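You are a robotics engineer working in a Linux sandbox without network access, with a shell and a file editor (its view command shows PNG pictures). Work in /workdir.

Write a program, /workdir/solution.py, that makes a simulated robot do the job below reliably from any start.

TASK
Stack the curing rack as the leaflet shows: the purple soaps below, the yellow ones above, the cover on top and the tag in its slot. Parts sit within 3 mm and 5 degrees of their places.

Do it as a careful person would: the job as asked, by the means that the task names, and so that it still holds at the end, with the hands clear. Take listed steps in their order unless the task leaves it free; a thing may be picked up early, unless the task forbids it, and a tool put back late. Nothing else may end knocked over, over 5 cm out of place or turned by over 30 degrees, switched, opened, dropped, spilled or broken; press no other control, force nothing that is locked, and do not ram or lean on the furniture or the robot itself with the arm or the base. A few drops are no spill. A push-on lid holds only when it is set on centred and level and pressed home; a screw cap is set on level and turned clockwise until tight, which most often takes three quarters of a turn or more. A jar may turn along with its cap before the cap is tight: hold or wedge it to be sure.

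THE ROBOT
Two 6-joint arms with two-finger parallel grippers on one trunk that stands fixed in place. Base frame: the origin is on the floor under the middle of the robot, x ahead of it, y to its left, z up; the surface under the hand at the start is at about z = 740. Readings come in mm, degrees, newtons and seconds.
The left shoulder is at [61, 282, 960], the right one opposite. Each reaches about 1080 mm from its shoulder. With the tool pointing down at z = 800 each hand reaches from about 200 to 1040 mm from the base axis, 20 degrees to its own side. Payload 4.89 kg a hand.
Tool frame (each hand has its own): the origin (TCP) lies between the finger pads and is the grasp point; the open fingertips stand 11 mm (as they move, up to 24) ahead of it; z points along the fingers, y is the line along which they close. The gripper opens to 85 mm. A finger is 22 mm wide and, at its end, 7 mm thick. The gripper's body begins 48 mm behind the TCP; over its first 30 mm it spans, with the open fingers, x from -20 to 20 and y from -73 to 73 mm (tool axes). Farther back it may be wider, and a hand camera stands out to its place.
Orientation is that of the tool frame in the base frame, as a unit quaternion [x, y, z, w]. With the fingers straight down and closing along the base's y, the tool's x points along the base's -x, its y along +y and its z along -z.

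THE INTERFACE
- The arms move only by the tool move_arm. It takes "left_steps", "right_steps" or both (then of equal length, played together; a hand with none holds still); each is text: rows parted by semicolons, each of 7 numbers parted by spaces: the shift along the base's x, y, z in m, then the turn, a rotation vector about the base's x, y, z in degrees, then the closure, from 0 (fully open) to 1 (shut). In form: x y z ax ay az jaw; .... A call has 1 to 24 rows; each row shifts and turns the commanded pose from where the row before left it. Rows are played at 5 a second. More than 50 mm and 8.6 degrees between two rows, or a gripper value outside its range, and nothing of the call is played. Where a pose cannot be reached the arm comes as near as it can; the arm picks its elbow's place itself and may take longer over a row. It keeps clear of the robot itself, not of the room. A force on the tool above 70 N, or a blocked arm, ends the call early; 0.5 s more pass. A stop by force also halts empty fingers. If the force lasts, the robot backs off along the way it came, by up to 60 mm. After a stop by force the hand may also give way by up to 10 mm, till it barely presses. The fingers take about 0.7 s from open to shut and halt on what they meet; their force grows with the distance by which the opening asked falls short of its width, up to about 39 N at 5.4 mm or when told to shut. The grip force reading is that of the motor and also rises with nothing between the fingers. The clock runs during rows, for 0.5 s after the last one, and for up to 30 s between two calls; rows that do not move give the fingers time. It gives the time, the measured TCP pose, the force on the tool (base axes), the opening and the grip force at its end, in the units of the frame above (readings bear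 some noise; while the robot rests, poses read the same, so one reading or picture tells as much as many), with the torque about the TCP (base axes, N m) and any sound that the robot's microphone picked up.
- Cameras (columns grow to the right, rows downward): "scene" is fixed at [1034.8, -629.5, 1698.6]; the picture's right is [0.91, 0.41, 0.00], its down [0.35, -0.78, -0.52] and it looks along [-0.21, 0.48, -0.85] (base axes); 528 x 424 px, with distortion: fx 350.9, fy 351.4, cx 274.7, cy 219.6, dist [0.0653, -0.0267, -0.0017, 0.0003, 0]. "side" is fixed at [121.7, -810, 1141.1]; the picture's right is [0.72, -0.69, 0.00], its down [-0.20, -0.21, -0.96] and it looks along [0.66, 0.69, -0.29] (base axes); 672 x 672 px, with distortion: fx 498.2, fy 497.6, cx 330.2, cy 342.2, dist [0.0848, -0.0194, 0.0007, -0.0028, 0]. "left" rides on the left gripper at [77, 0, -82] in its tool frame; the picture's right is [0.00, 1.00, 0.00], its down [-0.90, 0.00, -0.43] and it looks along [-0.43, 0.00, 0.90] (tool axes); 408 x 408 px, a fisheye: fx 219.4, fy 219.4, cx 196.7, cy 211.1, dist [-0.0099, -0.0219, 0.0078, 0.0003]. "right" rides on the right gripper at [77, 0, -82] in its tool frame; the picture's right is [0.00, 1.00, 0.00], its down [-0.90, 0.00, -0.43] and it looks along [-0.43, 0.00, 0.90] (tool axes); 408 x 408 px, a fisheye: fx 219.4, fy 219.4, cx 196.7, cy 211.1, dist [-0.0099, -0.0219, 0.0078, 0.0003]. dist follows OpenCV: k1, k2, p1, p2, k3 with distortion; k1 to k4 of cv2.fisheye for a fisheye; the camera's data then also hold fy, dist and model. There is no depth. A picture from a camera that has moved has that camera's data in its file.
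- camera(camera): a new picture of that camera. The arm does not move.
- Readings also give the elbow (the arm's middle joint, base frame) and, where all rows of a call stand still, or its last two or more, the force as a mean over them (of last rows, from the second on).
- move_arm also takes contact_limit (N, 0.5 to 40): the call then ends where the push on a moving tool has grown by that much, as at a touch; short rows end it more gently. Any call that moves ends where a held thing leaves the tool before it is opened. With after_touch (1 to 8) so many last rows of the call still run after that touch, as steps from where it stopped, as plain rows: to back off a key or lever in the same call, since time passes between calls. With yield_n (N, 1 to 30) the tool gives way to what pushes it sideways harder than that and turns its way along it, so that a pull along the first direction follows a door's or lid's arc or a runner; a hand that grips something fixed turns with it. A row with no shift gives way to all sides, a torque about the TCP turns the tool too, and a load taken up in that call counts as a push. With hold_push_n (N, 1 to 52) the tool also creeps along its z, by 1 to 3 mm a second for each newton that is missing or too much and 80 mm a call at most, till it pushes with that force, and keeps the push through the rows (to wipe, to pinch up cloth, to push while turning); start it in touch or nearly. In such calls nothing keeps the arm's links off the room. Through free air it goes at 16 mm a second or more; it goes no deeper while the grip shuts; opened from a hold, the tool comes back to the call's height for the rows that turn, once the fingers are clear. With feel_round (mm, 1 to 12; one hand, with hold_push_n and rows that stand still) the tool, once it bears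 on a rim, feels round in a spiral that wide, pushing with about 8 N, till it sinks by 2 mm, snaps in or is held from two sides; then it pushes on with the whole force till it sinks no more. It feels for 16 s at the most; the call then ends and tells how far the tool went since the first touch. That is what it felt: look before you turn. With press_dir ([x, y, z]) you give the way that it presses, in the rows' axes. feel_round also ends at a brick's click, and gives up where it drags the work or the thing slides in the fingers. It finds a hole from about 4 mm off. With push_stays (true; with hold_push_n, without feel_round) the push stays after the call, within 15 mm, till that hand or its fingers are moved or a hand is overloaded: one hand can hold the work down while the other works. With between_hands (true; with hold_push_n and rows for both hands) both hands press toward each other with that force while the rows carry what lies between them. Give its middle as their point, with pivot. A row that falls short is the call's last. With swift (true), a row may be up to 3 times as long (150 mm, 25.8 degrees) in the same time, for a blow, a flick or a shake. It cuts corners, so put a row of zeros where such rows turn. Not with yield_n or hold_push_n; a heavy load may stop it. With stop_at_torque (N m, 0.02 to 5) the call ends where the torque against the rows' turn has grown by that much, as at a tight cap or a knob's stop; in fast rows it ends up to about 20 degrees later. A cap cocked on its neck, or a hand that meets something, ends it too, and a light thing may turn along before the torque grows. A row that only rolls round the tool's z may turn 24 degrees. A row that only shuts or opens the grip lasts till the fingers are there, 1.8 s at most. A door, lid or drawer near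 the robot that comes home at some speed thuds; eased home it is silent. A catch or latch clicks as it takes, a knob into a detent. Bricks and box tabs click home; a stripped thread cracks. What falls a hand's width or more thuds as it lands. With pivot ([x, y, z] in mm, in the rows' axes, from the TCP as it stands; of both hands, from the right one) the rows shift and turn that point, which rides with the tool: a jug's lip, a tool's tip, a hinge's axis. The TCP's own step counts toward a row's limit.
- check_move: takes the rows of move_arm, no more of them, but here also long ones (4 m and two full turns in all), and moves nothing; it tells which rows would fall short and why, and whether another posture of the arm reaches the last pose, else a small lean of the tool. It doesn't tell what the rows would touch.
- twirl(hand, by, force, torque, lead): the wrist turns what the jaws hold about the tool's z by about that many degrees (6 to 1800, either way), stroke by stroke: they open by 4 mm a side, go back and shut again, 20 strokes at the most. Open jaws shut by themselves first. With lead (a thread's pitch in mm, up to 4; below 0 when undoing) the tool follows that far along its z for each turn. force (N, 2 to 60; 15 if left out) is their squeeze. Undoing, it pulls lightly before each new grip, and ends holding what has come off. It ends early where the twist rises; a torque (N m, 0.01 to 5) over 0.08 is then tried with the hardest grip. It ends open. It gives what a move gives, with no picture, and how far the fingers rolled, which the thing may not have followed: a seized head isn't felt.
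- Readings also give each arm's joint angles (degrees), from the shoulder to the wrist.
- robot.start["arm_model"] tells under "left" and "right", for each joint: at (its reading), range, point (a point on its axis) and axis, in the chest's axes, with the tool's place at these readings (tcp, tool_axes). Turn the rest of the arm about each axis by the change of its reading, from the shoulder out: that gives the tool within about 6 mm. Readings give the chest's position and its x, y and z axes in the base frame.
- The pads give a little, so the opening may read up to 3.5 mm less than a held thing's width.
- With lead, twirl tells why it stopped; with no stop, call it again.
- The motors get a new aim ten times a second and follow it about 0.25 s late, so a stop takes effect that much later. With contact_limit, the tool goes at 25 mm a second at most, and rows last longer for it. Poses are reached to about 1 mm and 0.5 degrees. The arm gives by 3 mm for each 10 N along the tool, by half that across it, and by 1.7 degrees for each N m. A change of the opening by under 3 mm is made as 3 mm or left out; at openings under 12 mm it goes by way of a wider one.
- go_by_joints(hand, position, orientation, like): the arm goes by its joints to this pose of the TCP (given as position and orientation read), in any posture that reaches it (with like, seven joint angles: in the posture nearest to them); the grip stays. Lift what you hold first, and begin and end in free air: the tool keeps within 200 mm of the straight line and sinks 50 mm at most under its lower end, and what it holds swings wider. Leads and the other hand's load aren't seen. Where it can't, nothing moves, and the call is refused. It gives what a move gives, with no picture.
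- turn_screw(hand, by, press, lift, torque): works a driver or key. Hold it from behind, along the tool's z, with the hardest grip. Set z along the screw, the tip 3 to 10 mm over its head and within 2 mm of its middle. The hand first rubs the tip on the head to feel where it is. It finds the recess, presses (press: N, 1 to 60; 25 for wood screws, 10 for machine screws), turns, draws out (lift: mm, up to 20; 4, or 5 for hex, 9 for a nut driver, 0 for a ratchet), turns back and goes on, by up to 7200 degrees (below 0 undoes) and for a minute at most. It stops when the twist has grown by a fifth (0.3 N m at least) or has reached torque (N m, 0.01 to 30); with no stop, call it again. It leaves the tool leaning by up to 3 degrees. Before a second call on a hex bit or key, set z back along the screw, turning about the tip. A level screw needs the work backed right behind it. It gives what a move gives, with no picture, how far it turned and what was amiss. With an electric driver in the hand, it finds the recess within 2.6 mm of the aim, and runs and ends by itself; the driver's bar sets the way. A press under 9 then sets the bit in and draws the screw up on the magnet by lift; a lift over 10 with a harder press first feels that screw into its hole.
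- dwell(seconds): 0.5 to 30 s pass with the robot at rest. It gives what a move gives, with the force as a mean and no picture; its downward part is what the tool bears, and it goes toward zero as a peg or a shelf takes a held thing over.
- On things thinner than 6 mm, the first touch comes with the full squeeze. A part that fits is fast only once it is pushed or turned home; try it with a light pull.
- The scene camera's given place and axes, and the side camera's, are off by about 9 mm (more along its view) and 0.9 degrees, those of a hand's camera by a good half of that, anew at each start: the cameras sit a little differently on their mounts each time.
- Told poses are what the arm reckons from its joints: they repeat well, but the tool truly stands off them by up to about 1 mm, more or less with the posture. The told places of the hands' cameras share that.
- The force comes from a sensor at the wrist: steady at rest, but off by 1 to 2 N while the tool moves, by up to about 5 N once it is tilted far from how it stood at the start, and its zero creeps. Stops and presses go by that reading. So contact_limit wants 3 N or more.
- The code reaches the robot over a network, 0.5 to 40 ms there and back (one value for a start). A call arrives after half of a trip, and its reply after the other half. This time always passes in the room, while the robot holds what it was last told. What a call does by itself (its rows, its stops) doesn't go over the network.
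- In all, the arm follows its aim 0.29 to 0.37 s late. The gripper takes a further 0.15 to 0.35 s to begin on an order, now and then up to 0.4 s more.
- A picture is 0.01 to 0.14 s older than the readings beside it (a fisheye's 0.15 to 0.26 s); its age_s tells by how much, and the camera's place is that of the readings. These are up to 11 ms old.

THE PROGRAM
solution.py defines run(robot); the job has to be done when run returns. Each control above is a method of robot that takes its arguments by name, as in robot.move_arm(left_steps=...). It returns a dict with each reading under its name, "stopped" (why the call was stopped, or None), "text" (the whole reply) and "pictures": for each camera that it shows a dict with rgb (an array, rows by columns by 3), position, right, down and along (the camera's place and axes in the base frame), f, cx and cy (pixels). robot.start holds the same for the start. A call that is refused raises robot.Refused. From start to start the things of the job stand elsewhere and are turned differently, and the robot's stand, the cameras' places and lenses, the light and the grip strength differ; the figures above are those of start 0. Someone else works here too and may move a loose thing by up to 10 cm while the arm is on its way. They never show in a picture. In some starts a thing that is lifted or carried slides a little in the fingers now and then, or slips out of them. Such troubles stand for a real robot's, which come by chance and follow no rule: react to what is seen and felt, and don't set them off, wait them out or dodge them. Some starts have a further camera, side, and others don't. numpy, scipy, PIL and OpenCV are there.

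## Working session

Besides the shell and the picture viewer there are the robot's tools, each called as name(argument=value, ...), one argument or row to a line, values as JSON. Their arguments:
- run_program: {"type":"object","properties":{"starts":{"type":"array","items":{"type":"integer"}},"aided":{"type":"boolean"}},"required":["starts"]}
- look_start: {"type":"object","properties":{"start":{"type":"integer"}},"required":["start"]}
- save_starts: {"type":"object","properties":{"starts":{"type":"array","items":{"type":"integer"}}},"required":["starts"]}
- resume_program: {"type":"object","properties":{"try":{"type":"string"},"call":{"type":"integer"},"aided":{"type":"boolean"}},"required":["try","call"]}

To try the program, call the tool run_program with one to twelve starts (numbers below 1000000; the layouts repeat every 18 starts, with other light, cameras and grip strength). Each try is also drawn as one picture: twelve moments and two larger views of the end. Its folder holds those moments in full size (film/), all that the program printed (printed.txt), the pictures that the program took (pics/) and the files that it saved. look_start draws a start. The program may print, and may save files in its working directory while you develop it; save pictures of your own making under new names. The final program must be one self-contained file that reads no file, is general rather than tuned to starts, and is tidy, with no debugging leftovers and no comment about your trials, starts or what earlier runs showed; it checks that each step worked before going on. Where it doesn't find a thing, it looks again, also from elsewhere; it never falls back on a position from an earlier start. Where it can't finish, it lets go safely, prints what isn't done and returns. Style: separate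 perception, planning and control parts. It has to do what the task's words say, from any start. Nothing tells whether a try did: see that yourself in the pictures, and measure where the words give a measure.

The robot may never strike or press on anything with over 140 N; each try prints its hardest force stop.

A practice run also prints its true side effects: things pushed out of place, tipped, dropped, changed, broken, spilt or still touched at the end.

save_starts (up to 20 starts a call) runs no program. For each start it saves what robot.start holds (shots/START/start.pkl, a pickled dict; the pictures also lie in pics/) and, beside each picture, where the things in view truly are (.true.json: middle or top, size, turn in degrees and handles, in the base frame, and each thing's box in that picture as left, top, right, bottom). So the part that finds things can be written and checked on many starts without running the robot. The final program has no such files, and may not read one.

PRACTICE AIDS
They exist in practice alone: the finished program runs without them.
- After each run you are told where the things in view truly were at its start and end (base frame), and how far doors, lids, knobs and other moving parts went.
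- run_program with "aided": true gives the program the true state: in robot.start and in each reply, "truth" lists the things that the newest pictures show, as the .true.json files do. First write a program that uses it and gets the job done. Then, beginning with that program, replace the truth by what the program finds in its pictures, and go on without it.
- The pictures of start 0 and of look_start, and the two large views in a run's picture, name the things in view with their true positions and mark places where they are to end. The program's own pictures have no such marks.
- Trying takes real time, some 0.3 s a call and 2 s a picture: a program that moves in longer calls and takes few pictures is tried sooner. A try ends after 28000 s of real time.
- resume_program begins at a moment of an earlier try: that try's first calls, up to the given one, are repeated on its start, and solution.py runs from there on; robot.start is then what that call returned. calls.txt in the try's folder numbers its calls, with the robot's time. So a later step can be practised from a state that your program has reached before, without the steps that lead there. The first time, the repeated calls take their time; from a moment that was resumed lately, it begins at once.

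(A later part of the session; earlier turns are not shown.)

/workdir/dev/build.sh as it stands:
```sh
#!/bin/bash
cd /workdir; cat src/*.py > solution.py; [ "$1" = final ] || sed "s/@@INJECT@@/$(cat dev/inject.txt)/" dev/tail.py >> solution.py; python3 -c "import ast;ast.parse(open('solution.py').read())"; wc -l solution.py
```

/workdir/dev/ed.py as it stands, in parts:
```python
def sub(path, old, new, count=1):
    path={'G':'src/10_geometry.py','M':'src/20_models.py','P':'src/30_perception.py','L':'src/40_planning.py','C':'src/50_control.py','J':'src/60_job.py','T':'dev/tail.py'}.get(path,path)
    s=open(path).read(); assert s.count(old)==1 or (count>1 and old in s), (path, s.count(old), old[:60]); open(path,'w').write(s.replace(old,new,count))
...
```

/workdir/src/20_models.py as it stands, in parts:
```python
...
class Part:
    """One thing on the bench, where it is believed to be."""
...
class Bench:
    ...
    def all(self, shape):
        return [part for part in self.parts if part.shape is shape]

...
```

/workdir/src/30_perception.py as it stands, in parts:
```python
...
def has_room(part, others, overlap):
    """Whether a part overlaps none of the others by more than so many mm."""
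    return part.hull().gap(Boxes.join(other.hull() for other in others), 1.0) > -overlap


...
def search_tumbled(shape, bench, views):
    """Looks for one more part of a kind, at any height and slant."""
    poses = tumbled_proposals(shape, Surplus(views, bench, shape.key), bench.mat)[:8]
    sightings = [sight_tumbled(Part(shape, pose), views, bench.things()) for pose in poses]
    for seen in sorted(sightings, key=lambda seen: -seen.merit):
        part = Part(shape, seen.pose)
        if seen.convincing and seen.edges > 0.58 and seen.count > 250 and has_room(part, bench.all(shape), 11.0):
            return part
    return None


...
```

```bash
cd /workdir && cat src/60_job.py
```

```text
# ======================================================================================
# Control: looking round, taking and placing, and the job as a whole
# ======================================================================================

def locate_mat(robot, arms):
    """The mat's pose from the first pictures, else from new ones with the hands tilted this way and that."""
    pictures = robot.start["pictures"]
    views = [View(picture, arms[name].mount, arms[name].tool) if name in HANDS else View(picture, Mount())
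             for name, picture in pictures.items()]
    for spin in (25 * X, -25 * X, -25 * Y, 25 * Y):
        pose = find_mat(views)
        if pose is not None:
            return pose
        for arm in arms.values():
            home = arm.aim
            arm.slide(moved(home, spin=spin))
            views.append(arm.view())
            arm.slide(home)
    return find_mat(views)


class Lookout:
    """Takes the pictures that keep the belief about the bench true."""

    def __init__(self, crew):
        self.crew, self.bench = crew, crew.bench
        self.rounds = itertools.count()
        self.doubted = []

    def survey(self):
        """Views of the whole bench; each time they are taken from other places than the time before."""
        crew, mat, views = self.crew, self.bench.mat.pose, []
        height = max([290] + [part.top - mat[2, 3] + 170 for part in self.bench.parts])
        ys, rows = [((400, 240, 80, -80, -240, -400), ((-230, -90), (40, 60))),
                    ((460, 320, 160, 10, -160, -320, -480), ((-40, -130), (110, 160)))][next(self.rounds) % 2]
        stations = [((x, y, height), (aim, 0.95 * y, 0)) for n, y in enumerate(ys) for x, aim in rows[::(-1) ** n]]
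        for arm in crew.arms.values():
            mine = [(apply(mat, eye), apply(mat, target)) for eye, target in stations
                    if crew.nearer(apply(mat, (0, eye[1], 0))) is arm]
            if mine:
                crew.park(crew.other(arm))
            views += filter(None, (crew.look(arm, eye, target) for eye, target in mine))
        return views

    def calibrate(self, arm, base, views):
        """Looks at the base with the hand turned this way and that, to learn how its camera sits."""
        self.crew.park(self.crew.other(arm))
        more = []
        for twist in (-120, -75, -30, 15, 60, 105):
            eye = base.position + turn(twist * Z) @ (-70 if twist % 2 else -20, 0, 230)
            more += filter(None, [self.crew.look(arm, eye, base.position, twists=(twist, twist - 20, twist + 20))])
        own = best_views(base, more + [view for view in views if view.mount is arm.mount], 10)
        arm.mount.calibrated = len(own) > 4 and calibrate(arm.mount, Part(BASE, base.pose), own) > 0.6
        return more

    def get_acquainted(self):
        """Calibrates the hands' cameras and finds the kit; it looks again while anything is lacking."""
        bench = self.bench
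        for _ in range(3):
            views = self.survey()
            used = [arm for arm in self.crew.arms.values() if any(view.mount is arm.mount for view in views)]
            raw = [arm for arm in used if not arm.mount.calibrated]
            if raw:
                bench.parts, bench.stands = [], []
                for pose in proposals(BASE, volume_over(bench, views))[:1]:
                    for arm in raw:
                        views += self.calibrate(arm, Part(BASE, pose), views)
                follow_mat(bench, views)
            take_stock(bench, views)
            if not bench.lacking() and all(arm.mount.calibrated for arm in used):
                return

    def look_round(self):
        """Finds everything anew; it looks a second time, from elsewhere, if anything is lacking."""
        views = []
        for _ in range(2):
            views = self.survey() + views
            take_stock(self.bench, views)
            if not self.bench.lacking():
                return

    def follow(self, part, seen):
        if not seen.plausible:
            raise Trouble(f"the {part.shape.name} is not where it was")
        self.bench.shift(part, seen.pose)

    def check_part(self, part, view, doubt):
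        """Measures where a loose part lies, which is known to within about so many mm."""
        self.follow(part, sight_near(part, view, self.bench.things(), doubt))

    def check_rack(self, deck, view):
        """Measures where the rack stands, if the view shows enough of its top deck."""
        if len(visible_edges(deck, view, self.bench.things())[0]) > 90:
            self.follow(deck, sight(deck, [view], self.bench.things(), (2.5, 2.5, 0.5, 0.05, 0.05, 1)))

    def preview(self, arm, tool):
        """Measures the rack with the empty hand, from over the pose in which a deck will hide it."""
        self.crew.travel(arm, over_rack(self.crew.space(arm), self.bench, tool, 70))
        self.check_rack(self.bench.top_deck(), arm.view())

    def check_surroundings(self, view, without):
        """Makes sure that no loose thing near the hand has been moved."""
        for part in self.bench.loose():
            near = norm((part.position - view.tool[:3, 3])[:2]) < 220
            if near and part not in self.doubted + [without] and gone(part, [view], self.bench.things()):
                self.doubted.append(part)
                raise Trouble(f"a {part.shape.name} nearby has been moved")

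    def check_load(self, arm, view):
        """Measures how the part lies in the hand. The tag held by its faces shows too little of itself for that."""
        part = arm.load
        if arm.opening > 5:
            seen = sight_in_hand(part, view, self.bench.things())
            if seen.colour < 0.2:
                raise Trouble(f"the {part.shape.name} can't be made out in the hand")
            part.pose = seen.pose
            arm.carry(part)

    def check_seated(self, part, arm):
        """Makes sure that a part which has been let go sits where it should."""
        view = arm.view()
        seen = sight(part, [view], self.bench.things(), (2, 2, 2, 2, 2, 2))
        if seen.convincing and astray(part, seen.pose):
            part.pose = seen.pose
            raise Trouble(f"the {part.shape.name} sits off its place")
        if not seen.convincing and seen.colour < 0.5:
            raise Trouble(f"the {part.shape.name} did not stay in its place")

    def review(self, seats):
        """Looks at the rack from both sides of its front, and makes sure that these seats are still filled."""
        crew, base, views = self.crew, self.bench.base, []
        arm, top = crew.nearer(base.position), self.bench.top_deck().top - base.position[2]
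        crew.park(crew.other(arm))
        for side in (1, -1):
            eye, target = apply(base.pose, [(-170, 110 * side, top / 2 + 190), (0, 20 * side, top / 2 + 20)])
            views += filter(None, [crew.look(arm, eye, target)])
        follow_rack(self.bench, views)
        for seat in review_seats(self.bench, views, seats):
            raise Trouble(f"the seat of {seat.name} is not filled as it should be")


class Job:
    """Takes the parts and sets them in their places, and recovers from what goes wrong."""

    TOUCH = 6.0
    PATIENCE = 6

    def __init__(self, arms, bench):
        self.arms, self.bench = arms, bench
        self.crew = Crew(arms, bench)
        self.lookout = Lookout(self.crew)
        self.origin, self.tried, self.reviewed = None, [], False

    def approach(self, arm, part, hold):
        """Brings the open hand over a part. False where it lies too far from the plan for that hold."""
        crew, planned = self.crew, part.pose

        def as_planned():
            distance, angle = misfit(part, planned)
            return distance < 4.5 and angle < 2.5

        if arm.opening < FULL_OPENING - 3:
            arm.set_opening(FULL_OPENING)
        crew.travel(arm, over_part(crew.space(arm), self.bench, part, hold.tool))
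        view = arm.view()
        self.lookout.check_part(part, view, 4.0)
        self.lookout.check_surroundings(view, part)
        if not as_planned():
            return False
        if hold.opening < arm.opening - 3:
            arm.set_opening(hold.opening)
        crew.travel(arm, clear_of(part, part.pose @ inverse(planned) @ hold.tool, 8))
        self.lookout.check_part(part, arm.view(), 2.0)
        return as_planned()

    def grasp(self, arm, part, hold):
        """Goes down over a part, shuts the fingers, which centre it between them, and lifts it."""
        nominal = inverse(hold.tool) @ hold.pose
        goal, thin = part.pose @ inverse(nominal), lies_thin(part.shape, part.pose)
        self.crew.slide(arm, moved(goal, 3 * thin * Z), step=4, limit=self.TOUCH + 2)
        if thin:
            arm.slide(moved(goal, -8 * Z), step=1, limit=self.TOUCH - 2)
            arm.slide(moved(arm.aim, (fingertip(arm.opening) - fingertip(hold.grasp.width)) * goal[:3, 2]))
        shift, spin = difference(nominal, inverse(arm.tool) @ part.pose)
        arm.set_opening(0)
        width = arm.opening
        if arm.shut or not -3.5 < width - hold.grasp.width < 2.5:
            arm.set_opening(hold.opening)
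            raise Trouble(f"the fingers closed to {width} mm on the {part.shape.name}")
        arm.load, arm.grip = part, moved(nominal, shift * (1, 0, 1), spin * (0, 1, 0))
        self.origin = hold._replace(pose=arm.tool @ arm.grip)
        self.crew.slide(arm, lifted(arm.aim), step=5)

    def lower(self, arm, pose, depth, offsets, leeway):
        """Lowers the load till it touches, at each offset from a pose in turn. True once it has gone in."""
        for offset in offsets:
            above = arm.holding_at(pose, offset + (depth + 3) * Z)
            self.crew.slide(arm, above, step=3, limit=self.TOUCH + 2)
            arm.trim(above)
            touched = arm.slide(moved(arm.aim, -(depth + 12) * Z), step=1.5, limit=self.TOUCH)
            height = arm.load.position[2] - pose[2, 3]
            if touched and height < leeway:
                return True
            self.crew.slide(arm, moved(arm.aim, (depth + 3 - height) * Z), step=3)
        return False

    def gauge(self, arm, pose, depth):
        """Touches the tag down on the rim beside its slot, to learn how far it has slid down in the fingers."""
        tag, above = arm.load, arm.holding_at(pose, SLOT_RIM * pose[:3, 0] + (depth + 18) * Z)
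        self.crew.slide(arm, above, step=4, limit=self.TOUCH + 2)
        if arm.slide(moved(above, -24 * Z), step=1.5, limit=self.TOUCH) is None:
            raise Trouble("the tag meets nothing beside its slot")
        tag.pose = moved(tag.pose, (pose[2, 3] + depth - 0.5 - tag.position[2]) * Z)
        arm.carry(tag)
        self.crew.slide(arm, moved(arm.aim, 6 * Z), step=3)

    def release(self, arm, pose, opening):
        part = arm.load
        arm.carry(None)
        arm.set_opening(opening)
        part.pose = pose
        self.crew.slide(arm, clear_of(part, arm.aim, 20), step=6)

    def seat(self, arm, seat, facing, opening):
        """Brings the load over its seat, lines it up by sight and feels it in."""
        crew, lookout, part, deck = self.crew, self.lookout, arm.load, self.bench.deck_of(seat)

        def place():
            return self.bench.place_of(seat) @ facing

        def look():
            view = arm.view()
            lookout.check_load(arm, view)
            if part.shape is not COVER:
                lookout.check_rack(deck, view)

        crew.travel(arm, over_rack(crew.space(arm), self.bench, arm.holding_at(place())))
        look()
        crew.travel(arm, arm.holding_at(place(), (seat.depth + 18) * Z))
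        if part.shape is TAG:
            self.gauge(arm, place(), seat.depth)
        for offsets, leeway in probes(part.shape, place()):
            crew.slide(arm, arm.holding_at(place(), (seat.depth + 6) * Z), step=4, limit=self.TOUCH + 2)
            look()
            if self.lower(arm, place(), seat.depth, offsets, leeway):
                break
        else:
            raise Trouble(f"the {part.shape.name} does not go in")
        self.release(arm, place(), opening)
        lookout.check_seated(part, arm)
        self.bench.seated[seat] = part

    def set_down(self, arm, pose, opening):
        """Sets the load down on the bench, or back into its holder, and lets go when it bears on something."""
        holder = any(norm(stand.position - pose[:3, 3]) < 10 for stand in self.bench.stands)
        depth, inside = HOLDER_DEPTH if holder else 0.0, False
        self.crew.travel(arm, arm.holding_at(pose, (depth + 30) * Z))
        with contextlib.suppress(Trouble):
            self.lookout.check_load(arm, arm.view())
            inside = holder and any(self.lower(arm, pose, depth, *probe) for probe in probes(arm.load.shape, pose)[1:])
        if not inside:
            arm.slide(arm.holding_at(pose, 12 * Z), step=4, limit=self.TOUCH)
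            arm.slide(arm.holding_at(pose, -12 * Z), step=1.5, limit=self.TOUCH)
        self.release(arm, pose, opening)

    def step(self):
        """Makes one move towards filling the seats that are next."""
        seats = self.bench.waiting()
        if seats[0].shape in DECKS and not self.reviewed:
            self.lookout.review(self.bench.open_seats())
            self.reviewed = True
        kinematics = {hand: arm.kinematics for hand, arm in self.arms.items()}
        usable = [hand for hand, arm in self.arms.items() if arm.mount.calibrated]
        move = Planner(self.bench, kinematics, usable, self.tried).next_move(seats) if self.bench.base else None
        if move is None:
            raise Trouble(f"no {seats[0].shape.name} can be brought to its place")
        arm = self.arms[move.pick.hand]
        self.crew.park(self.crew.other(arm))
        self.tried.append(move.pick)
        if move.seat and move.seat.shape in DECKS:
            self.lookout.preview(arm, move.place.tool)
        if self.approach(arm, move.part, move.pick):
            self.grasp(arm, move.part, move.pick)
            facing = inverse(move.place.pose) @ move.place.tool @ inverse(move.pick.tool) @ move.pick.pose
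            if move.seat:
                self.seat(arm, move.seat, facing, move.place.opening)
            else:
                self.set_down(arm, move.place.pose @ facing, move.place.opening)
        self.tried.pop()

    def free_hands(self):
        """Puts back what a hand still holds, and lifts the hands clear."""
        for arm in self.arms.values():
            if arm.load is not None and not arm.shut:
                with contextlib.suppress(Trouble):
                    self.crew.withdraw(arm)
                    self.set_down(arm, self.origin.pose, self.origin.opening)
            if arm.load is not None and not arm.shut:
                with contextlib.suppress(Trouble):
                    arm.slide(moved(arm.aim, (BENCH_HEIGHT - arm.aim[2, 3]) * Z), step=3, limit=self.TOUCH)
                    self.release(arm, arm.load.pose, self.origin.opening)
            if arm.load is not None:
                self.bench.forget(arm.load)
                arm.carry(None)
            self.crew.withdraw(arm)
            if arm.opening < FULL_OPENING - 3:
                arm.set_opening(FULL_OPENING)

    def work(self):
        """Fills seat after seat, till all are filled or too many moves in a row have brought no progress."""
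        prepare, most, futile = self.lookout.get_acquainted, 0, 0
        while self.bench.waiting() and futile < self.PATIENCE:
            try:
                if prepare:
                    prepare()
                    prepare = None
                if self.bench.waiting():
                    self.step()
                if not self.bench.waiting():
                    self.lookout.review(STEPS[0] + STEPS[-1])
                futile += 0.25
            except Trouble as trouble:
                print(f"Trouble: {trouble}.")
                futile += 1
                self.free_hands()
                prepare, self.reviewed = prepare or self.lookout.look_round, False
            if len(self.bench.seated) > most:
                most, futile = len(self.bench.seated), 0
                self.lookout.doubted, self.tried, self.reviewed = [], [], False


def run(robot):
    arms = {hand: Arm(robot, hand) for hand in HANDS}
    empty = [seat for seats in STEPS for seat in seats]
    try:
        mat = locate_mat(robot, arms)
        if mat is None:
            raise Trouble("the mat with the kit is not in sight")
        job = Job(arms, Bench(mat))
        try:
            job.work()
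        finally:
            empty = [seat for seat in empty if seat not in job.bench.seated]
        for arm in arms.values():
            job.crew.park(arm)
    except Trouble as trouble:
        print(f"Trouble: {trouble}.")
    print("Not done: " + ", ".join(seat.name for seat in empty) + "." if empty else "The rack is stacked.")
```

```bash
cd /workdir && cat src/40_planning.py
```

```text
# ======================================================================================
# Planning: viewpoints, ways, grasps and the moves that bring a part to its place
# ======================================================================================

class Space:
    """The room that one arm has among the obstacles, with what it carries (in the tool frame)."""

    LINK_MARGIN = 12.0

    def __init__(self, kinematics, obstacles, hand, load=None):
        self.kinematics, self.obstacles, self.hand, self.load = kinematics, obstacles, hand, load

    def gap(self, tool, enough=15.0):
        """The least distance from the obstacles, up to `enough`."""
        moving = [self.hand.at(tool), self.kinematics.links(tool, self.kinematics.posture(tool)).grown(self.LINK_MARGIN)]
        if self.load is not None:
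            moving.append(self.load.at(tool))
        return Boxes.join(moving).gap(self.obstacles, enough)

    def shaft_gap(self, tool, enough):
        """The least gap at a pose and on the straight way up from it."""
        least = enough
        for rise in (0, 30, 60):
            least = least if least < 0 else self.gap(moved(tool, rise * lifting_way(tool)), least)
        return least

    def inward(self, point):
        return unit((self.kinematics.shoulder - point) * (1, 1, 0))

    def raised(self, tool, height):
        """The pose at no less than a height, drawn in or pushed out as far as the arm's reach demands."""
        pose = moved(tool, max(0.0, height - tool[2, 3]) * Z)
        wrist, angles, _, _ = self.kinematics.posture(pose)
        least = min(6.0, self.kinematics.posture(tool).ease) - 1e-6
        easier = self.inward(wrist) * np.sign(norm(wrist - self.kinematics.shoulder) - 550)
        for distance in range(0, 300, 10):
            pose = self.kinematics.tool(wrist + distance * easier, angles, pose[2, 3])
            if self.kinematics.posture(pose).ease >= least:
                break
        return pose

    def leg(self, start, end):
        """Poses from one to another, with the wrist on a straight line and its angles changing evenly."""
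        a, b = self.kinematics.posture(start), self.kinematics.posture(end)
        travel = max(norm(b.wrist - a.wrist), norm(end[:3, 3] - start[:3, 3]))
        count = int(np.ceil(max(travel / 20, np.abs(b.angles - a.angles).sum() / 4) - 0.01))
        return [self.kinematics.tool(a.wrist + s * (b.wrist - a.wrist), a.angles + s * (b.angles - a.angles),
                                     start[2, 3] + s * (end[2, 3] - start[2, 3]))
                for s in np.linspace(0, 1, count + 1)[1:]]

    def above(self, tool, height):
        """The height of the TCP at which the hand and its load are all above a height."""
        carried = Boxes.join([self.hand] + ([] if self.load is None else [self.load]))
        return height + tool[2, 3] - carried.at(tool).corners()[:, 2].min()

    def hover(self, tool, height):
        """A pose over another, or a little short of it, with the hand and its load above a height and in the clear."""
        lowest = self.above(tool, height)
        poses = (self.raised(moved(tool, back * self.inward(tool[:3, 3])), lowest + rise)
                 for back in (0, 50, 100) for rise in range(0, 150, 10))
        return next((pose for pose in poses if self.gap(pose) >= 15), self.raised(tool, lowest))

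    def way(self, start, goal, floor):
        """The lowest free way from pose to pose as a list of legs, or None; a long one stays above the floor."""
        at_start, at_goal = self.gap(start), self.gap(goal)
        low, ease = min(start[2, 3], goal[2, 3]), min(0.0, self.kinematics.posture(start).ease) - 3
        if norm((goal - start)[:2, 3]) > 80:
            low = max(low, self.above(start, floor), self.above(goal, floor))
        for wanted, rise in itertools.product((15.0, 6.0), range(0, 330, 30)):
            corners = [start, self.raised(start, low + rise), self.raised(goal, low + rise), goal]
            legs = [self.leg(a, b) for a, b in zip(corners, corners[1:])]
            needed = np.minimum(wanted, (at_start, wanted, at_goal)) - 0.5
            if all(self.kinematics.posture(pose).ease > ease and self.gap(pose) >= least
                   for n in (1, 0, 2) for pose, least in zip(legs[n], itertools.repeat(needed[n]))):
                return [leg for leg in legs if leg]
        return None

    def effort(self, start, goal):
        a, b = self.kinematics.posture(start), self.kinematics.posture(goal)
        return norm(b.wrist - a.wrist) / 400 + np.abs(b.angles - a.angles).sum() / 150


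def looking(eye, target, twist):
    """The pose of a tool whose camera, from a place, has a target in the clear above the fingers."""
    pointing = unit(target - eye)
    closing = unit(cross(pointing, turn(twist * Z) @ -X))
    axes = tool_axes(closing, pointing)
    return frame(eye - axes @ CAMERA_ON_TOOL[:3, 3], axes)


def viewpoint(space, now, eye, target, twists=range(-180, 180, 30), stray=200):
    """A free pose from which to look at a target, with the camera as near to a place as can be."""
    for drawn_in, rise in sorted(itertools.product(range(0, stray + 1, 40), (0, 50, 100)), key=sum):
        poses = [looking(eye + drawn_in * space.inward(eye) + rise * Z, target, twist) for twist in twists]
        for pose in sorted(poses, key=lambda p: space.effort(now, p)):
            if space.kinematics.posture(pose).ease > 8 and space.gap(pose, 30) >= 30:
                return pose
    return None


def parking(kinematics, bench):
    """The pose, drawn back from the bench and clear of the furniture, in which an idle arm waits."""
    space = Space(kinematics, bench.obstacles(), gripper(round(FULL_OPENING)))
    poses = [kinematics.tool(kinematics.shoulder + turn(angle * Z) @ (reach, kinematics.offset, 0), (0, 0, 0), 1030)
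             for angle in range(-20, 21, 10) for reach in (400, 480)]
    return max(poses, key=lambda pose: (space.gap(pose, 60), norm(pose[:3, 3] - bench.mat.position)))


Grasp = namedtuple("Grasp", "pose width cost")
MAKESHIFT = 3.0  # the cost of a grasp that is only good for fetching a part nearer


def grasps_round(shape, closing, width, spots, tilts, depths, cost=0.0):
    """Grasps that close along one axis of a part, tilted about it, with the fingertips so deep past a spot."""
    down = -Z if closing[2] == 0 else -Y
    for (rank, spot), tilt, (shallow, depth), side in itertools.product(
            enumerate(spots), tilts, enumerate(depths), (1, -1)):
        pointing = turn(tilt * closing) @ down
        pose = frame(spot + (depth - fingertip(width)) * pointing, tool_axes(side * closing, pointing))
        if Boxes.join([fingers(round(width + 8))[2:], PALM, COLLAR, HAND_CAMERA]).at(pose).gap(shape.hull, 3) > 2:
            yield Grasp(pose, width, cost + 0.35 * rank + 0.25 * shallow)


def distinct(shape, grasps):
    """The grasps without those that a symmetry of the part turns into one another."""
    kept = []
    for grasp in sorted(grasps, key=lambda g: g.cost):
        twins = np.array([alike @ grasp.pose for alike in shape.alike])
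        if all(np.abs(twins - other.pose).max((1, 2)).min() > 0.01 for other in kept):
            kept.append(grasp)
    return kept


@functools.lru_cache(maxsize=None)
def grasps_of(shape):
    tilts, origin = range(-45, 46, 15), np.zeros(3)
    if shape in SOAPS:
        quarter = (0, 15, 25, 35, 45, 55, 65, 75, 90)
        families = [(Y, 26.0, [origin], quarter, (0, -8)),
                    (X, 80.0, [origin, 12 * Z], quarter, (7, 0, -6), 0.4),
                    (Z, 58.0, [origin, 18 * X, -18 * X], quarter[:6], (7, 0, -6), 0.4)]
    elif shape is POST:
        families = [(Y, 20.0, [22 * Z, 6 * Z], (0, 15, 30, 45, 55, 70, 90), (14, 6, 0))]
    elif shape is TAG:
        families = [(X, 2.0, [2 * Z], tilts, (0, -5, -11)), (Y, 75.0, [origin], (0, 15, -15), (0, -8), 1.8)]
        families += [(Y, 75.0, [-4.5 * Z], [-np.degrees(tilt)], [(1 - 11 * np.cos(tilt)) / np.sin(tilt)], 2.0)
                     for tilt in np.radians((35, 45, 55, 90))]
    elif shape is TRAY:
        families = [(X, 25.5, [38.75 * X + 10 * Z], tilts, (6, 3, 0, -3)),
                    (Y, 24.0, [118 * Y + 12 * Z], tilts, (6, 3, 0), MAKESHIFT)]
    else:
        families = [(X, 18.0, [36 * Z], tilts, (6, 3, 0, -3)), (Y, 79.0, [36 * Z], tilts, (6, 3, 0), 0.6)]
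    grasps = itertools.chain(*(grasps_round(shape, *family) for family in families))
    return distinct(shape, [grasp for grasp in grasps
                            if fingers(round(grasp.width + 8))[:2].at(grasp.pose).gap(shape.hull, 3) > 2])


def clear_opening(grasp, play):
    """The opening at which the fingers pass a part with so much play a side."""
    return min(FULL_OPENING, max(grasp.width + 2 * play, 14.0))


def lifting_way(tool):
    """Up, as nearly as the fingers can go without sweeping sideways."""
    return unit(Z - tool[2, 1] * tool[:3, 1])


def clear_of(part, tool, margin):
    """The pose from which a tool comes down on a part: its fingertips so far above the part's top."""
    up = lifting_way(tool)
    rise = (part.hull().corners() @ up).max() - (fingers(0)[:2].at(tool).corners() @ up).min()
    return moved(tool, (rise + margin) * up)


def lifted(tool):
    """Where a tool stands once it has lifted a part off its place."""
    return moved(tool, 30 * lifting_way(tool))


def over_part(space, bench, part, tool):
    """The pose from which a hand first looks at the part that it is to take."""
    return space.hover(tool, max(part.top + 45, bench.safe_height()))


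def over_rack(space, bench, tool, margin=20):
    """The pose from which a hand first looks at the place on the rack where it is to work."""
    return space.hover(tool, max(member.top for member in bench.rack()) + margin)


def probes(shape, pose):
    """Rounds of sideways offsets to try in turn till a part goes in at a pose.

    With each comes a leeway: how high the part may seem to stop, having slid unseen in the fingers, and yet be in.
    """
    if shape is TAG:
        rings = [[(0, 1.1), (0, -1.1), (2, 0), (-2, 0), (0, 2.2), (0, -2.2)],
                 [*itertools.product((2, -2), (1.1, -1.1)), *((0, 1.1 * n) for n in (3, -3, 4, -4, 5, -5))]]
        leeways = (7.0, 7.0, 7.0)
    elif shape in SOAPS:
        rings = [[(0, 2.5), (0, -2.5)], [(0, 5), (0, -5), *itertools.product((4, -4), (0, 2.5, -2.5))]]
        leeways = (3.0, 3.0, 5.0)
    else:
        rings = [[radius * turn(stride * n * Z)[:2, 0] for n in range(count)]
                 for radius, stride, count in ((1.0, 144, 5), (2.0, 135, 8))]
        leeways = (5.0, 5.0, 5.0)
    return [([pose[:3, :2] @ offset for offset in [(0, 0), *ring]], leeway)
            for ring, leeway in zip(([], *rings), leeways)]


Hold = namedtuple("Hold", "hand grasp tool opening cost pose")
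Pair = namedtuple("Pair", "cost pick place")
Move = namedtuple("Move", "part pick place seat")


class Planner:
    """Chooses hands and grasps. A hold is a grasp of one hand on a part that rests in some pose."""

    LEAST_GAP = 1.5
    HOVER = 35.0
    EASY = 6.0  # the cost up to which a move is made without looking for a better one
    STOP = 2.0  # the cost of setting a part down on its way

    def __init__(self, bench, kinematics, hands, failed=()):
        self.bench, self.kinematics, self.hands, self.failed = bench, kinematics, hands, failed
        self.parking = {hand: parking(arm, bench) for hand, arm in kinematics.items()}
        self.known, self.barred = {}, []

    def obstacles(self, hand, without):
        idle = [arm.body(self.parking[other]) for other, arm in self.kinematics.items() if other != hand]
        return Boxes.join([self.bench.obstacles(without), *idle])

    def holds(self, part, pose, plays):
        """For each hand and grasp, the best free hold on a part in a pose, unless it is like a barred one.

        `plays` gives the cost of each play that may be left beside the pads, the widest first.
        """
        def allowed(hold):
            return not any(hold.hand == old.hand and norm((hold.pose - old.pose)[:3, 3]) < 1
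                           and np.abs(hold.tool - old.tool)[:3, :3].max() < 0.1 for old in self.barred)

        request = (part, pose.tobytes(), *plays)
        if request not in self.known:
            self.known[request] = {(hand, number): hold for hand in self.hands
                                   for number, hold in self._holds_of(hand, part, pose, plays)}
        return {key: hold for key, hold in self.known[request].items() if allowed(hold)}

    def _holds_of(self, hand, part, pose, plays):
        """Yields numbers of grasps with holds for them; a later hold for a number is a better one."""
        kinematics, obstacles, turns = self.kinematics[hand], self.obstacles(hand, [part]), part.shape.alike
        if part.shape is POST:
            turns = [alike @ frame(rotation=turn(angle * Z)) for alike in turns for angle in range(0, 360, 15)]
        spared = 3.0 * lies_thin(part.shape, pose) * Z
        for number, grasp in enumerate(grasps_of(part.shape)):
            tools = [tool for tool in (pose @ alike @ grasp.pose for alike in turns)
                     if tool[2, 2] < -0.35 and abs(tool[2, 1]) < 0.45]
            least = np.inf
            for strain, n in sorted((self._strain(kinematics, tool), n) for n, tool in enumerate(tools)):
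                if strain >= least:
                    break
                opening, risk = self._room(kinematics, obstacles, grasp, moved(tools[n], spared), plays)
                if strain + risk < least:
                    least = strain + risk
                    yield number, Hold(hand, grasp, tools[n], opening, least, pose)

    def _room(self, kinematics, obstacles, grasp, tool, plays):
        """The widest opening for which there is room round a grasp, and a cost for how tight that room is."""
        for play, cost in plays.items():
            opening = clear_opening(grasp, play)
            hand = gripper(round(grasp.width), round(opening))
            gap = Space(kinematics, obstacles, hand).shaft_gap(tool, 6.0)
            if gap >= self.LEAST_GAP:
                berth = Space(kinematics, FURNITURE.at(self.bench.mat.pose), hand).gap(tool, 20.0)
                return opening, cost + 0.12 * (6.0 - gap) + 0.15 * (20.0 - berth)
        return None, np.inf

    def _strain(self, kinematics, tool):
        """What a pose and the hover above it ask of an arm; infinite where it can't take them."""
        posture = kinematics.posture(tool)
        if posture.ease < 2:
            return np.inf
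        ease = min(posture.ease, kinematics.posture(moved(tool, self.HOVER * Z)).ease)
        if ease < 0:
            return np.inf
        tilt = np.degrees(np.arccos(np.clip(-tool[2, 2], -1, 1)))
        return (tilt / 50) ** 2 + max(0.0, 14 - ease) / 7 + abs(posture.angles[2]) / 400

    def picks(self, part):
        """The holds on a part where it rests; those like the ones that have failed cost more."""
        def penalty(hold):
            return sum(2.0 if old.grasp is hold.grasp else 1.2 for old in self.failed
                       if old.hand == hold.hand and old.grasp.width == hold.grasp.width
                       and norm((old.pose - hold.pose)[:3, 3]) < 10 and old.tool[:3, 2] @ hold.tool[:3, 2] > 0.9)

        return {key: hold._replace(cost=hold.cost + penalty(hold))
                for key, hold in self.holds(part, part.pose, {7.0: 0.0, 4.0: 0.5, 2.0: 3.5}).items()}

    def places(self, part, pose):
        """The holds with which a part can be seated in a pose."""
        return {key: hold for key, hold in self.holds(part, pose, {4.0: 0.0}).items() if hold.grasp.cost < MAKESHIFT}

    def stops(self, part, pose):
        """The holds with which a part can be set down in a pose and taken up again."""
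        return self.holds(part, pose, {7.0: 0.0})

    @staticmethod
    def pair(picks, places):
        """The cheapest pick and place with the same hand and grasp."""
        pairs = [Pair(picks[key].cost + places[key].cost + picks[key].grasp.cost, picks[key], places[key])
                 for key in sorted(picks.keys() & places.keys())]
        return min(pairs, key=lambda pair: pair.cost, default=Pair(np.inf, None, None))

    def next_move(self, seats):
        """The next move towards filling one of the seats for which the arm has free ways, or None."""
        for _ in range(40):
            move = self._choose(seats)
            blocked = move and self._blocked(move)
            if not blocked:
                return move
            self.barred.append(blocked)
        return None

    def _blocked(self, move):
        """The hold of a move that the arm can't get to from its parking pose, or back from; else None."""
        bench, (part, pick, place, seat) = self.bench, move
        kinematics, home = self.kinematics[pick.hand], self.parking[pick.hand]
        wide, narrow = (Space(kinematics, self.obstacles(pick.hand, []), gripper(round(opening)))
                        for opening in (FULL_OPENING, pick.opening))
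        loaded = Space(kinematics, self.obstacles(pick.hand, [part]), gripper(round(pick.grasp.width)),
                       part.shape.hull.at(inverse(pick.tool) @ part.pose))
        first, last = over_part(wide, bench, part, pick.tool), moved(place.tool, 30 * Z)
        third = over_rack(loaded, bench, place.tool) if seat else last
        trips = [(pick, wide, home, first), (pick, narrow, first, clear_of(part, pick.tool, 8)),
                 (pick, loaded, lifted(pick.tool), home), (place, loaded, home, third), (place, loaded, third, last)]
        return next((hold for hold, space, start, goal in trips
                     if space.way(start, goal, bench.safe_height()) is None), None)

    def _choose(self, seats):
        """The cheapest move towards filling one of the seats. What lies on a deck is taken first."""
        parts = self.bench.loose(seats[0].shape)
        for part in self.bench.clutter():
            move = self._fill([part], seats) if part in parts else None
            move = move or self._set_aside(part)
            if move:
                return move
        return (self._fill(parts, seats) or self._unblock(parts, seats)) if parts else None

    def _fill(self, parts, seats):
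        """The best move of one of the parts straight into a seat, or to a stop on the way there."""
        picks = {part: self.picks(part) for part in parts}
        places = {seat: self.places(parts[0], self.bench.place_of(seat)) for seat in seats}
        least, best = np.inf, None
        for part, seat in itertools.product(parts, seats):
            cost, pick, place = self.pair(picks[part], places[seat])
            cost += norm(part.position - self.bench.place_of(seat)[:3, 3]) / 500
            if cost < least:
                least, best = cost, Move(part, pick, place, seat)
        places = [holds for holds in places.values() if holds]
        takeable = [part for part in parts if picks[part] and places]
        for part in sorted(takeable, key=lambda part: min(hold.cost for hold in picks[part].values())):
            if least < self.EASY + self.STOP * (best is not None and best.seat is None):
                break
            cost, first = self._regrasp(part, picks[part], places)
            if cost < least:
                least, best = cost, Move(part, first.pick, first.place, None)
        return best

    def _regrasp(self, part, picks, places):
        """The cost of the best route to a seat by way of one or two stops, and the pair of holds that begins it."""
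        reached, onward, best = [], [], (np.inf, None)
        for number, poses in enumerate(self.resting_places(part)):
            for there in (self.stops(part, pose) for pose in poses):
                first, last = self.pair(picks, there), min(self.pair(there, holds).cost for holds in places)
                reached += [(first, there, last)] if first.pick else []
                onward += [(there, last)] if last < np.inf else []
            routes = [(first.cost + last + self.STOP, first) for first, _, last in reached]
            if number >= 2:
                routes += [(first.cost + self.pair(here, there).cost + last + 2.5 * self.STOP, first)
                           for (first, here, _), (there, last) in itertools.product(reached, onward)]
            best = min(routes + [best], key=lambda route: route[0])
            if best[0] < (self.EASY + self.STOP if number < 2 else np.inf):
                break
        return best

    def _set_aside(self, part, avoided=()):
        """A move of a part to an open place, far from the avoided ones."""
        picks = self.picks(part)
        for poses in self.resting_places(part, avoided) if picks else []:
            best = min((self.pair(picks, self.stops(part, pose)) for pose in poses), key=lambda pair: pair.cost)
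            if best.pick:
                return Move(part, best.pick, best.place, None)
        return None

    def _unblock(self, parts, seats):
        """A move that takes away the loose thing which keeps the hands most from the parts, or from the seats."""
        def options(without):
            planner = copy.copy(self)
            planner.bench, planner.known = copy.copy(self.bench), {}
            planner.bench.parts = [part for part in self.bench.parts if part is not without]
            return np.array([sum(len(planner.picks(part)) for part in parts),
                             sum(len(planner.places(parts[0], self.bench.place_of(seat))) for seat in seats)])

        wanted = parts + [Part(seat.shape, self.bench.place_of(seat)) for seat in seats]
        hulls, now = Boxes.join(part.hull() for part in wanted), options(None)
        gains = {other: (options(other) - now)[now.argmin()]
                 for other in self.bench.loose() if other.hull().gap(hulls, 120) < 120}
        blockers = sorted((other for other in gains if gains[other] > 0), key=lambda other: -gains[other])
        return next(filter(None, (self._set_aside(other, wanted) for other in blockers)), None)

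    def resting_places(self, part, avoided=()):
        """Groups of poses in which a part could be set down: empty holders, then open spots; the handiest first."""
        bench, mat = self.bench, self.bench.mat.pose
        others = Boxes.join([bench.obstacles(without=[part])[2:],
                             *(other.hull().grown(70) for other in avoided if other is not part)])
        for stand in bench.stands:
            if stand.shape is HOLDERS.get(part.shape) and all(
                    norm(other.position - stand.position) > (110 if other in avoided else 15) for other in bench.parts):
                yield [stand.pose]
        stances = part.shape.stances[1:] if part.shape in HOLDERS else part.shape.stances[:2]
        yaws = range(0, 360 if part.shape is TAG else 180, 30)
        half = min(0.4 * norm(part.shape.size[:2]), 70)
        spots = []
        for x, y in itertools.product(range(-140, 141, 35), range(-560, 561, 35)):
            spot = mat @ frame((x, y, 0 if abs(y) < MAT_HALF[1] else -MAT_THICKNESS))
            room = Boxes.spanning([span(half, half, (1, 60))]).at(spot).gap(others, 50)
            way = norm(spot[:3, 3] - bench.base.position) + norm(spot[:3, 3] - part.position) / 2
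            spots += [(way - 6 * room, spot)] if room > 12 else []
        taken = []
        for _, spot in sorted(spots, key=lambda entry: entry[0]):
            if len(taken) < 12 and all(norm(spot[:3, 3] - other) > 65 for other in taken):
                poses = [spot @ frame(rotation=turn(yaw * Z)) @ stance for stance in stances for yaw in yaws]
                poses = [pose for pose in poses if self._rests(part.shape.hull.at(pose), others)]
                if poses:
                    taken.append(spot[:3, 3])
                    yield poses

    def _rests(self, hull, others):
        """Whether a hull lies firmly on the mat or wholly beside one of its ends, and clear of other things."""
        corners = apply(inverse(self.bench.mat.pose), hull.corners())[:, :2]
        core = 0.6 * corners + 0.4 * corners.mean(0)
        firm = (np.abs(core) < MAT_HALF).all() or (np.abs(np.abs(corners) - (0, 525)) < (190, 85)).all()
        return firm and hull.gap(others, 12) >= 12
```

```bash
cd /workdir && cat dev/t52.py && cat dev/ed.py && cat dev/tail.py
```

```text
# whole take_stock offline, from the belief before it
exec(open('dev/env.py').read())
for spec in sys.argv[1:]:
    run,a,z=spec.split(':'); a,z=int(a),int(z); b=load_bench(f'runs/{run}/b{a:03d}_before.pkl'); V=views_of(run,a,z); old=list(b.parts); s0=set(b.seated); t=time.time()
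    take_stock(b,V)
    print(spec,f'{time.time()-t:.0f}s','lack',{s.name:c for s,c in b.lacking().items()},'seats+',[s.name for s in set(b.seated)-s0],'-',[s.name for s in s0-set(b.seated)],*[f'\n    {p.shape.name} {p.position.round()} {p.pose[2,:3]}' for p in b.parts if p not in old],flush=True)
def sub(path, old, new, count=1):
    path={'G':'src/10_geometry.py','M':'src/20_models.py','P':'src/30_perception.py','L':'src/40_planning.py','C':'src/50_control.py','J':'src/60_job.py','T':'dev/tail.py'}.get(path,path)
    s=open(path).read(); assert s.count(old)==1 or (count>1 and old in s), (path, s.count(old), old[:60]); open(path,'w').write(s.replace(old,new,count))
def block(path, start, end, new):
    path={'G':'src/10_geometry.py','M':'src/20_models.py','P':'src/30_perception.py','L':'src/40_planning.py','C':'src/50_control.py','J':'src/60_job.py','T':'dev/tail.py'}.get(path,path)
    s=open(path).read(); a=s.index(start); b=s.index(end,a) if end else len(s); open(path,'w').write(s[:a]+new+s[b:])


# ---- dev logging ----
import pickle as _pk, time as _tm, sys as _sys, traceback as _tb, builtins as _bi
np.set_printoptions(suppress=True,precision=2,linewidth=200)
_n=[len(__import__('glob').glob('v*.pkl'))]; _calls=[0]; _t0=_tm.time(); _deep=[0]
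def _log(*a):
    with open('log.txt','a') as f: _bi.print(*a,file=f)
def print(*a):
    _bi.print(f'[{_calls[0]}]',*a); _log(f'!!! [{_calls[0]}]',*a)
def _v(self):
    reply = self.robot.camera(camera=self.hand); picture=reply["pictures"][self.hand]; _calls[0]+=1
    _pk.dump(dict(truth=reply.get('truth'),picture=picture,hand=self.hand,tool=self.tool,opening=self.opening,mount=self.mount.error.copy(),clock=self.readings['clock']),open(f'v{_n[0]:03d}.pkl','wb'))
    v=View(picture, self.mount, self.tool, self.opening); v.n=_n[0]; _n[0]+=1
    return v
Arm.view=_v
_sight=sight; _k=[0]
def sight(part,views,others,spread,axes=np.eye(3)):
    r=_sight(part,views,others,spread,axes); d=difference(part.pose,r.pose)
    if len(views)==1 and not _deep[0]:
        view=views[0]
        _log(f'     v{view.n} {part.shape.name}: e{r.edges:.2f} c{r.colour:.2f} n{r.count}',axes.T@d[0],axes.T@d[1])
        _pk.dump(dict(part=(part.shape.name,part.pose,r.pose),things=[(p.shape.name,p.pose) for p in others if p is not part],spread=spread,axes=axes),open(f's{view.n:03d}_{part.shape.name.split()[0]}.pkl','wb'))
    return r
_sih=sight_in_hand
def sight_in_hand(part,view,others):
    r=_sih(part,view,others); d=difference(part.pose,r.pose); axes=view.tool[:3,:3]
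    _log(f'     v{view.n} hand {part.shape.name}: e{r.edges:.2f} c{r.colour:.2f} n{r.count}','' if r.pose is part.pose else f'SLID {axes.T@d[0]} {axes.T@d[1]}')
    _pk.dump(dict(part=(part.shape.name,part.pose,r.pose),things=[(p.shape.name,p.pose) for p in others if p is not part],axes=axes),open(f's{view.n:03d}_hand.pkl','wb'))
    return r
_gone=gone
def gone(part,views,others):
    on,b=colour_shown(part,views,others); l=np.mean(on or [0])-np.mean(b or [0])
    if len(on)>=80 and l<0.5: _log(f'     gone? v{views[0].n} {part.shape.name} {part.position.round()} n{len(on)} l{l:.2f}')
    return _gone(part,views,others)
def _dump(bench,name):
    inv={id(p):s.name for s,p in bench.seated.items()}
    _pk.dump(dict(mat=bench.mat.pose,parts=[(p.shape.name,p.pose,inv.get(id(p))) for p in bench.parts],stands=[(p.shape.name,p.pose) for p in bench.stands]),open(name,'wb'))
_ts=take_stock
def take_stock(bench,views):
    before={id(p):(p,p.pose) for p in bench.parts}; _dump(bench,f'b{views[0].n:03d}_before.pkl')
    _deep[0]+=1; _ts(bench,views); _deep[0]-=1
    _dump(bench,f'b{views[0].n:03d}_after.pkl')
    _log(f'stock [{_calls[0]}] v{views[0].n}-{views[-1].n} lacking',{s.name:c for s,c in bench.lacking().items()},'stands',len(bench.stands))
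    if before:
        for p,pose in before.values():
            if p not in bench.parts: _log('   lost',p.shape.name,pose[:3,3].round())
            elif norm(p.position-pose[:3,3])>3: _log('   shifted',p.shape.name,pose[:3,3].round(),(p.position-pose[:3,3]).round(1))
        for p in bench.parts:
            if id(p) not in before: _log('   new',p.shape.name,p.position.round(),p.pose[2,:3])
_st=search_tumbled
def search_tumbled(shape,bench,views):
    t=_tm.process_time(); p=_st(shape,bench,views); _log('   tumbled',shape.name,p and (p.position.round(),p.pose[2,:3]),f'cpu{_tm.process_time()-t:.0f}'); return p
_rs=review_seats
def review_seats(bench,views,seats):
    _dump(bench,f'r{views[0].n:03d}.pkl'); line=[]
    for seat in seats:
        part=bench.seated[seat]; sh=best_views(part,views); s=_sight(part,sh,bench.things(),(3,)*6); line.append(f'{seat.name[:1]}{seat.name[-1]} e{s.edges:.2f} c{s.colour:.2f} n{s.count} %.1f/%.1f'%misfit(part,s.pose))
    _deep[0]+=1; r=_rs(bench,views,seats); _deep[0]-=1
    _log(f'review v{views[0].n}',[s.name for s in r],' | '.join(line)); return r
_cal=calibrate
def calibrate(mount,part,views):
    r=_cal(mount,part,views); _log('calibrated',round(r,2),len(views),mount.error); return r
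_nm=Planner.next_move
def _next(self,seats):
    t=_tm.process_time(); _dump(self.bench,f'p{_n[0]:03d}.pkl'); m=_nm(self,seats)
    if m: _log(f'move [{_calls[0]}] t{_tm.time()-_t0:.0f}',m.part.shape.name,m.part.position.round(),m.seat and m.seat.name,m.pick.hand,m.pick.grasp.width,m.pick.tool[:3,2],m.place.tool[:3,2],f'cpu{_tm.process_time()-t:.0f}')
    return m
Planner.next_move=_next
_lower=Job.lower
def _lo(self,arm,pose,depth,offsets,leeway):
    for o in offsets:
        _h[0]=None; r=_lower(self,arm,pose,depth,[o],leeway); _log('   lower',o.round(1),r,'at',None if _h[0] is None else _h[0][0]-pose[:3,3],_h[0] and _h[0][1],'w',arm.opening)
        if r: return True
    return False
Job.lower=_lo
_h=[None]; _slide=Arm.slide
def _sl(self,goal,step=12.0,limit=None):
    r=_slide(self,goal,step,limit)
    if step==1.5 and self.load is not None: _h[0]=(self.load.position.copy(),self.reading('ft_force'))
    return r
Arm.slide=_sl
_fh=Job.free_hands
def _free(self):
    _dump(self.bench,f'f{_calls[0]:04d}.pkl')
    for a in self.arms.values(): _log('   hand',a.hand,a.tool[:3,3].round(1),a.tool[:3,2],a.tool[:3,1],a.opening,a.load and a.load.shape.name)
    _pk.dump({h:(a.tool,a.opening,a.grip) for h,a in self.arms.items()},open(f'h{_calls[0]:04d}.pkl','wb'))
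    _fh(self)
Job.free_hands=_free
_run=run; _inj=dict(at=None,rng=None,count=0,rows=0)
_grasp=Job.grasp
def _gr(self,arm,part,hold):
    _inj['at']=None; _grasp(self,arm,part,hold)
    if _inj['rng'] is not None:
        n=_inj.setdefault(part.shape.name,0); p=INJECT.get(part.shape.name,INJECT['*']); p=p[min(n,len(p)-1)]; _inj[part.shape.name]+=1
        if _inj['rng'].random()<p: _inj.update(at=_inj['rng'].random(),arm=arm)
Job.grasp=_gr
_follow=Arm.follow
def _fo(self,legs):
    if _inj['at'] is None or self.load is None: return _follow(self,legs)
    poses=[]; play=self.play; self.play=lambda p,**k: poses.extend(p); _follow(self,legs); del self.play
    k=min(len(poses)-3,1+int(_inj['at']*17)); _inj['at']=None; name=self.load.shape.name
    self.play(poses[:k]); c=self.closure; _log('DROP',name,'from',self.load.position.round(),'row',k,'of',len(poses))
    self.closure=max(0,1-(self.opening+14)/85.3); self.play(poses[k:k+2]+poses[k:k+2][-1:]*4); self.closure=1.0; self.play([self.aim]*5)
    return 'dropped'
Arm.follow=_fo
INJECT=@@INJECT@@
def run(robot):
    if 'truth' in robot.start: _inj['rng']=np.random.default_rng(int(abs(robot.start['pictures']['scene']['position'][0])*1000)+INJECT.get('seed',0))
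    class R:
        start=robot.start; Refused=robot.Refused
        def camera(s,**k): return robot.camera(**k)
        def move_arm(s,**k):
            r=robot.move_arm(**k); _calls[0]+=1
            if r['stopped'] and 'as much as was asked' not in r['stopped']: _log(f'   stop [{_calls[0]}]',r['stopped'][:200])
            for line in r['text'].split('\n'):
                if 'heard' in line: _log(f'   sound [{_calls[0]}]',line[line.index('heard'):][:120])
            return r
    try: _run(R())
    except Exception: print(_tb.format_exc())
    _log('end',_calls[0],round(_tm.time()-_t0))
```

```bash
cd /workdir && python3 - <<'E'
exec(open('dev/ed.py').read())
sub('P','''        part = Part(shape, seen.pose)
        if seen.convincing and seen.edges > 0.58 and seen.count > 250 and has_room(part, bench.all(shape), 11.0):
            return part
''','''        part, clear = Part(shape, seen.pose), seen.convincing and seen.edges > 0.58 and seen.count > 250
        if clear and has_room(part, bench.all(shape), 0.7 * shape.size.min()):
            return part
''')
E
dev/build.sh; (timeout 500 python3 dev/t52.py 034_start63:147:160 > tmp/o1.txt 2>&1 &); timeout 500 python3 dev/t52.py 031_start56:92:102; sleep 20; cat tmp/o1.txt
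```

```text
2429 solution.py
031_start56:92:102 34s lack {} seats+ [] - [] 
    purple soap [628. 435. 799.] [-0.01 -0.78 -0.63]
034_start63:147:160 38s lack {} seats+ [] - [] 
    purple soap [840. -23. 800.] [ 0.   -0.78 -0.63]
```

```bash
cd /workdir && cp -r src tmp/src_035 && (timeout 560 python3 dev/sim.py 030_start56 030_start58 030_start60 > tmp/s0.txt 2>&1 &) ; timeout 560 python3 dev/sim.py 029_start36 029_start41 029_start50 > tmp/s1.txt 2>&1; sleep 10; tail -n 8 tmp/s0.txt tmp/s1.txt
```

```text
==> tmp/s0.txt <==
030_start56 ok 20 45s 
030_start58 ok 20 70s 
030_start60 ok 23 67s 

==> tmp/s1.txt <==
029_start36 ok 20 69s b1
029_start41 ok 25 87s 
029_start50 ok 20 65s 
```

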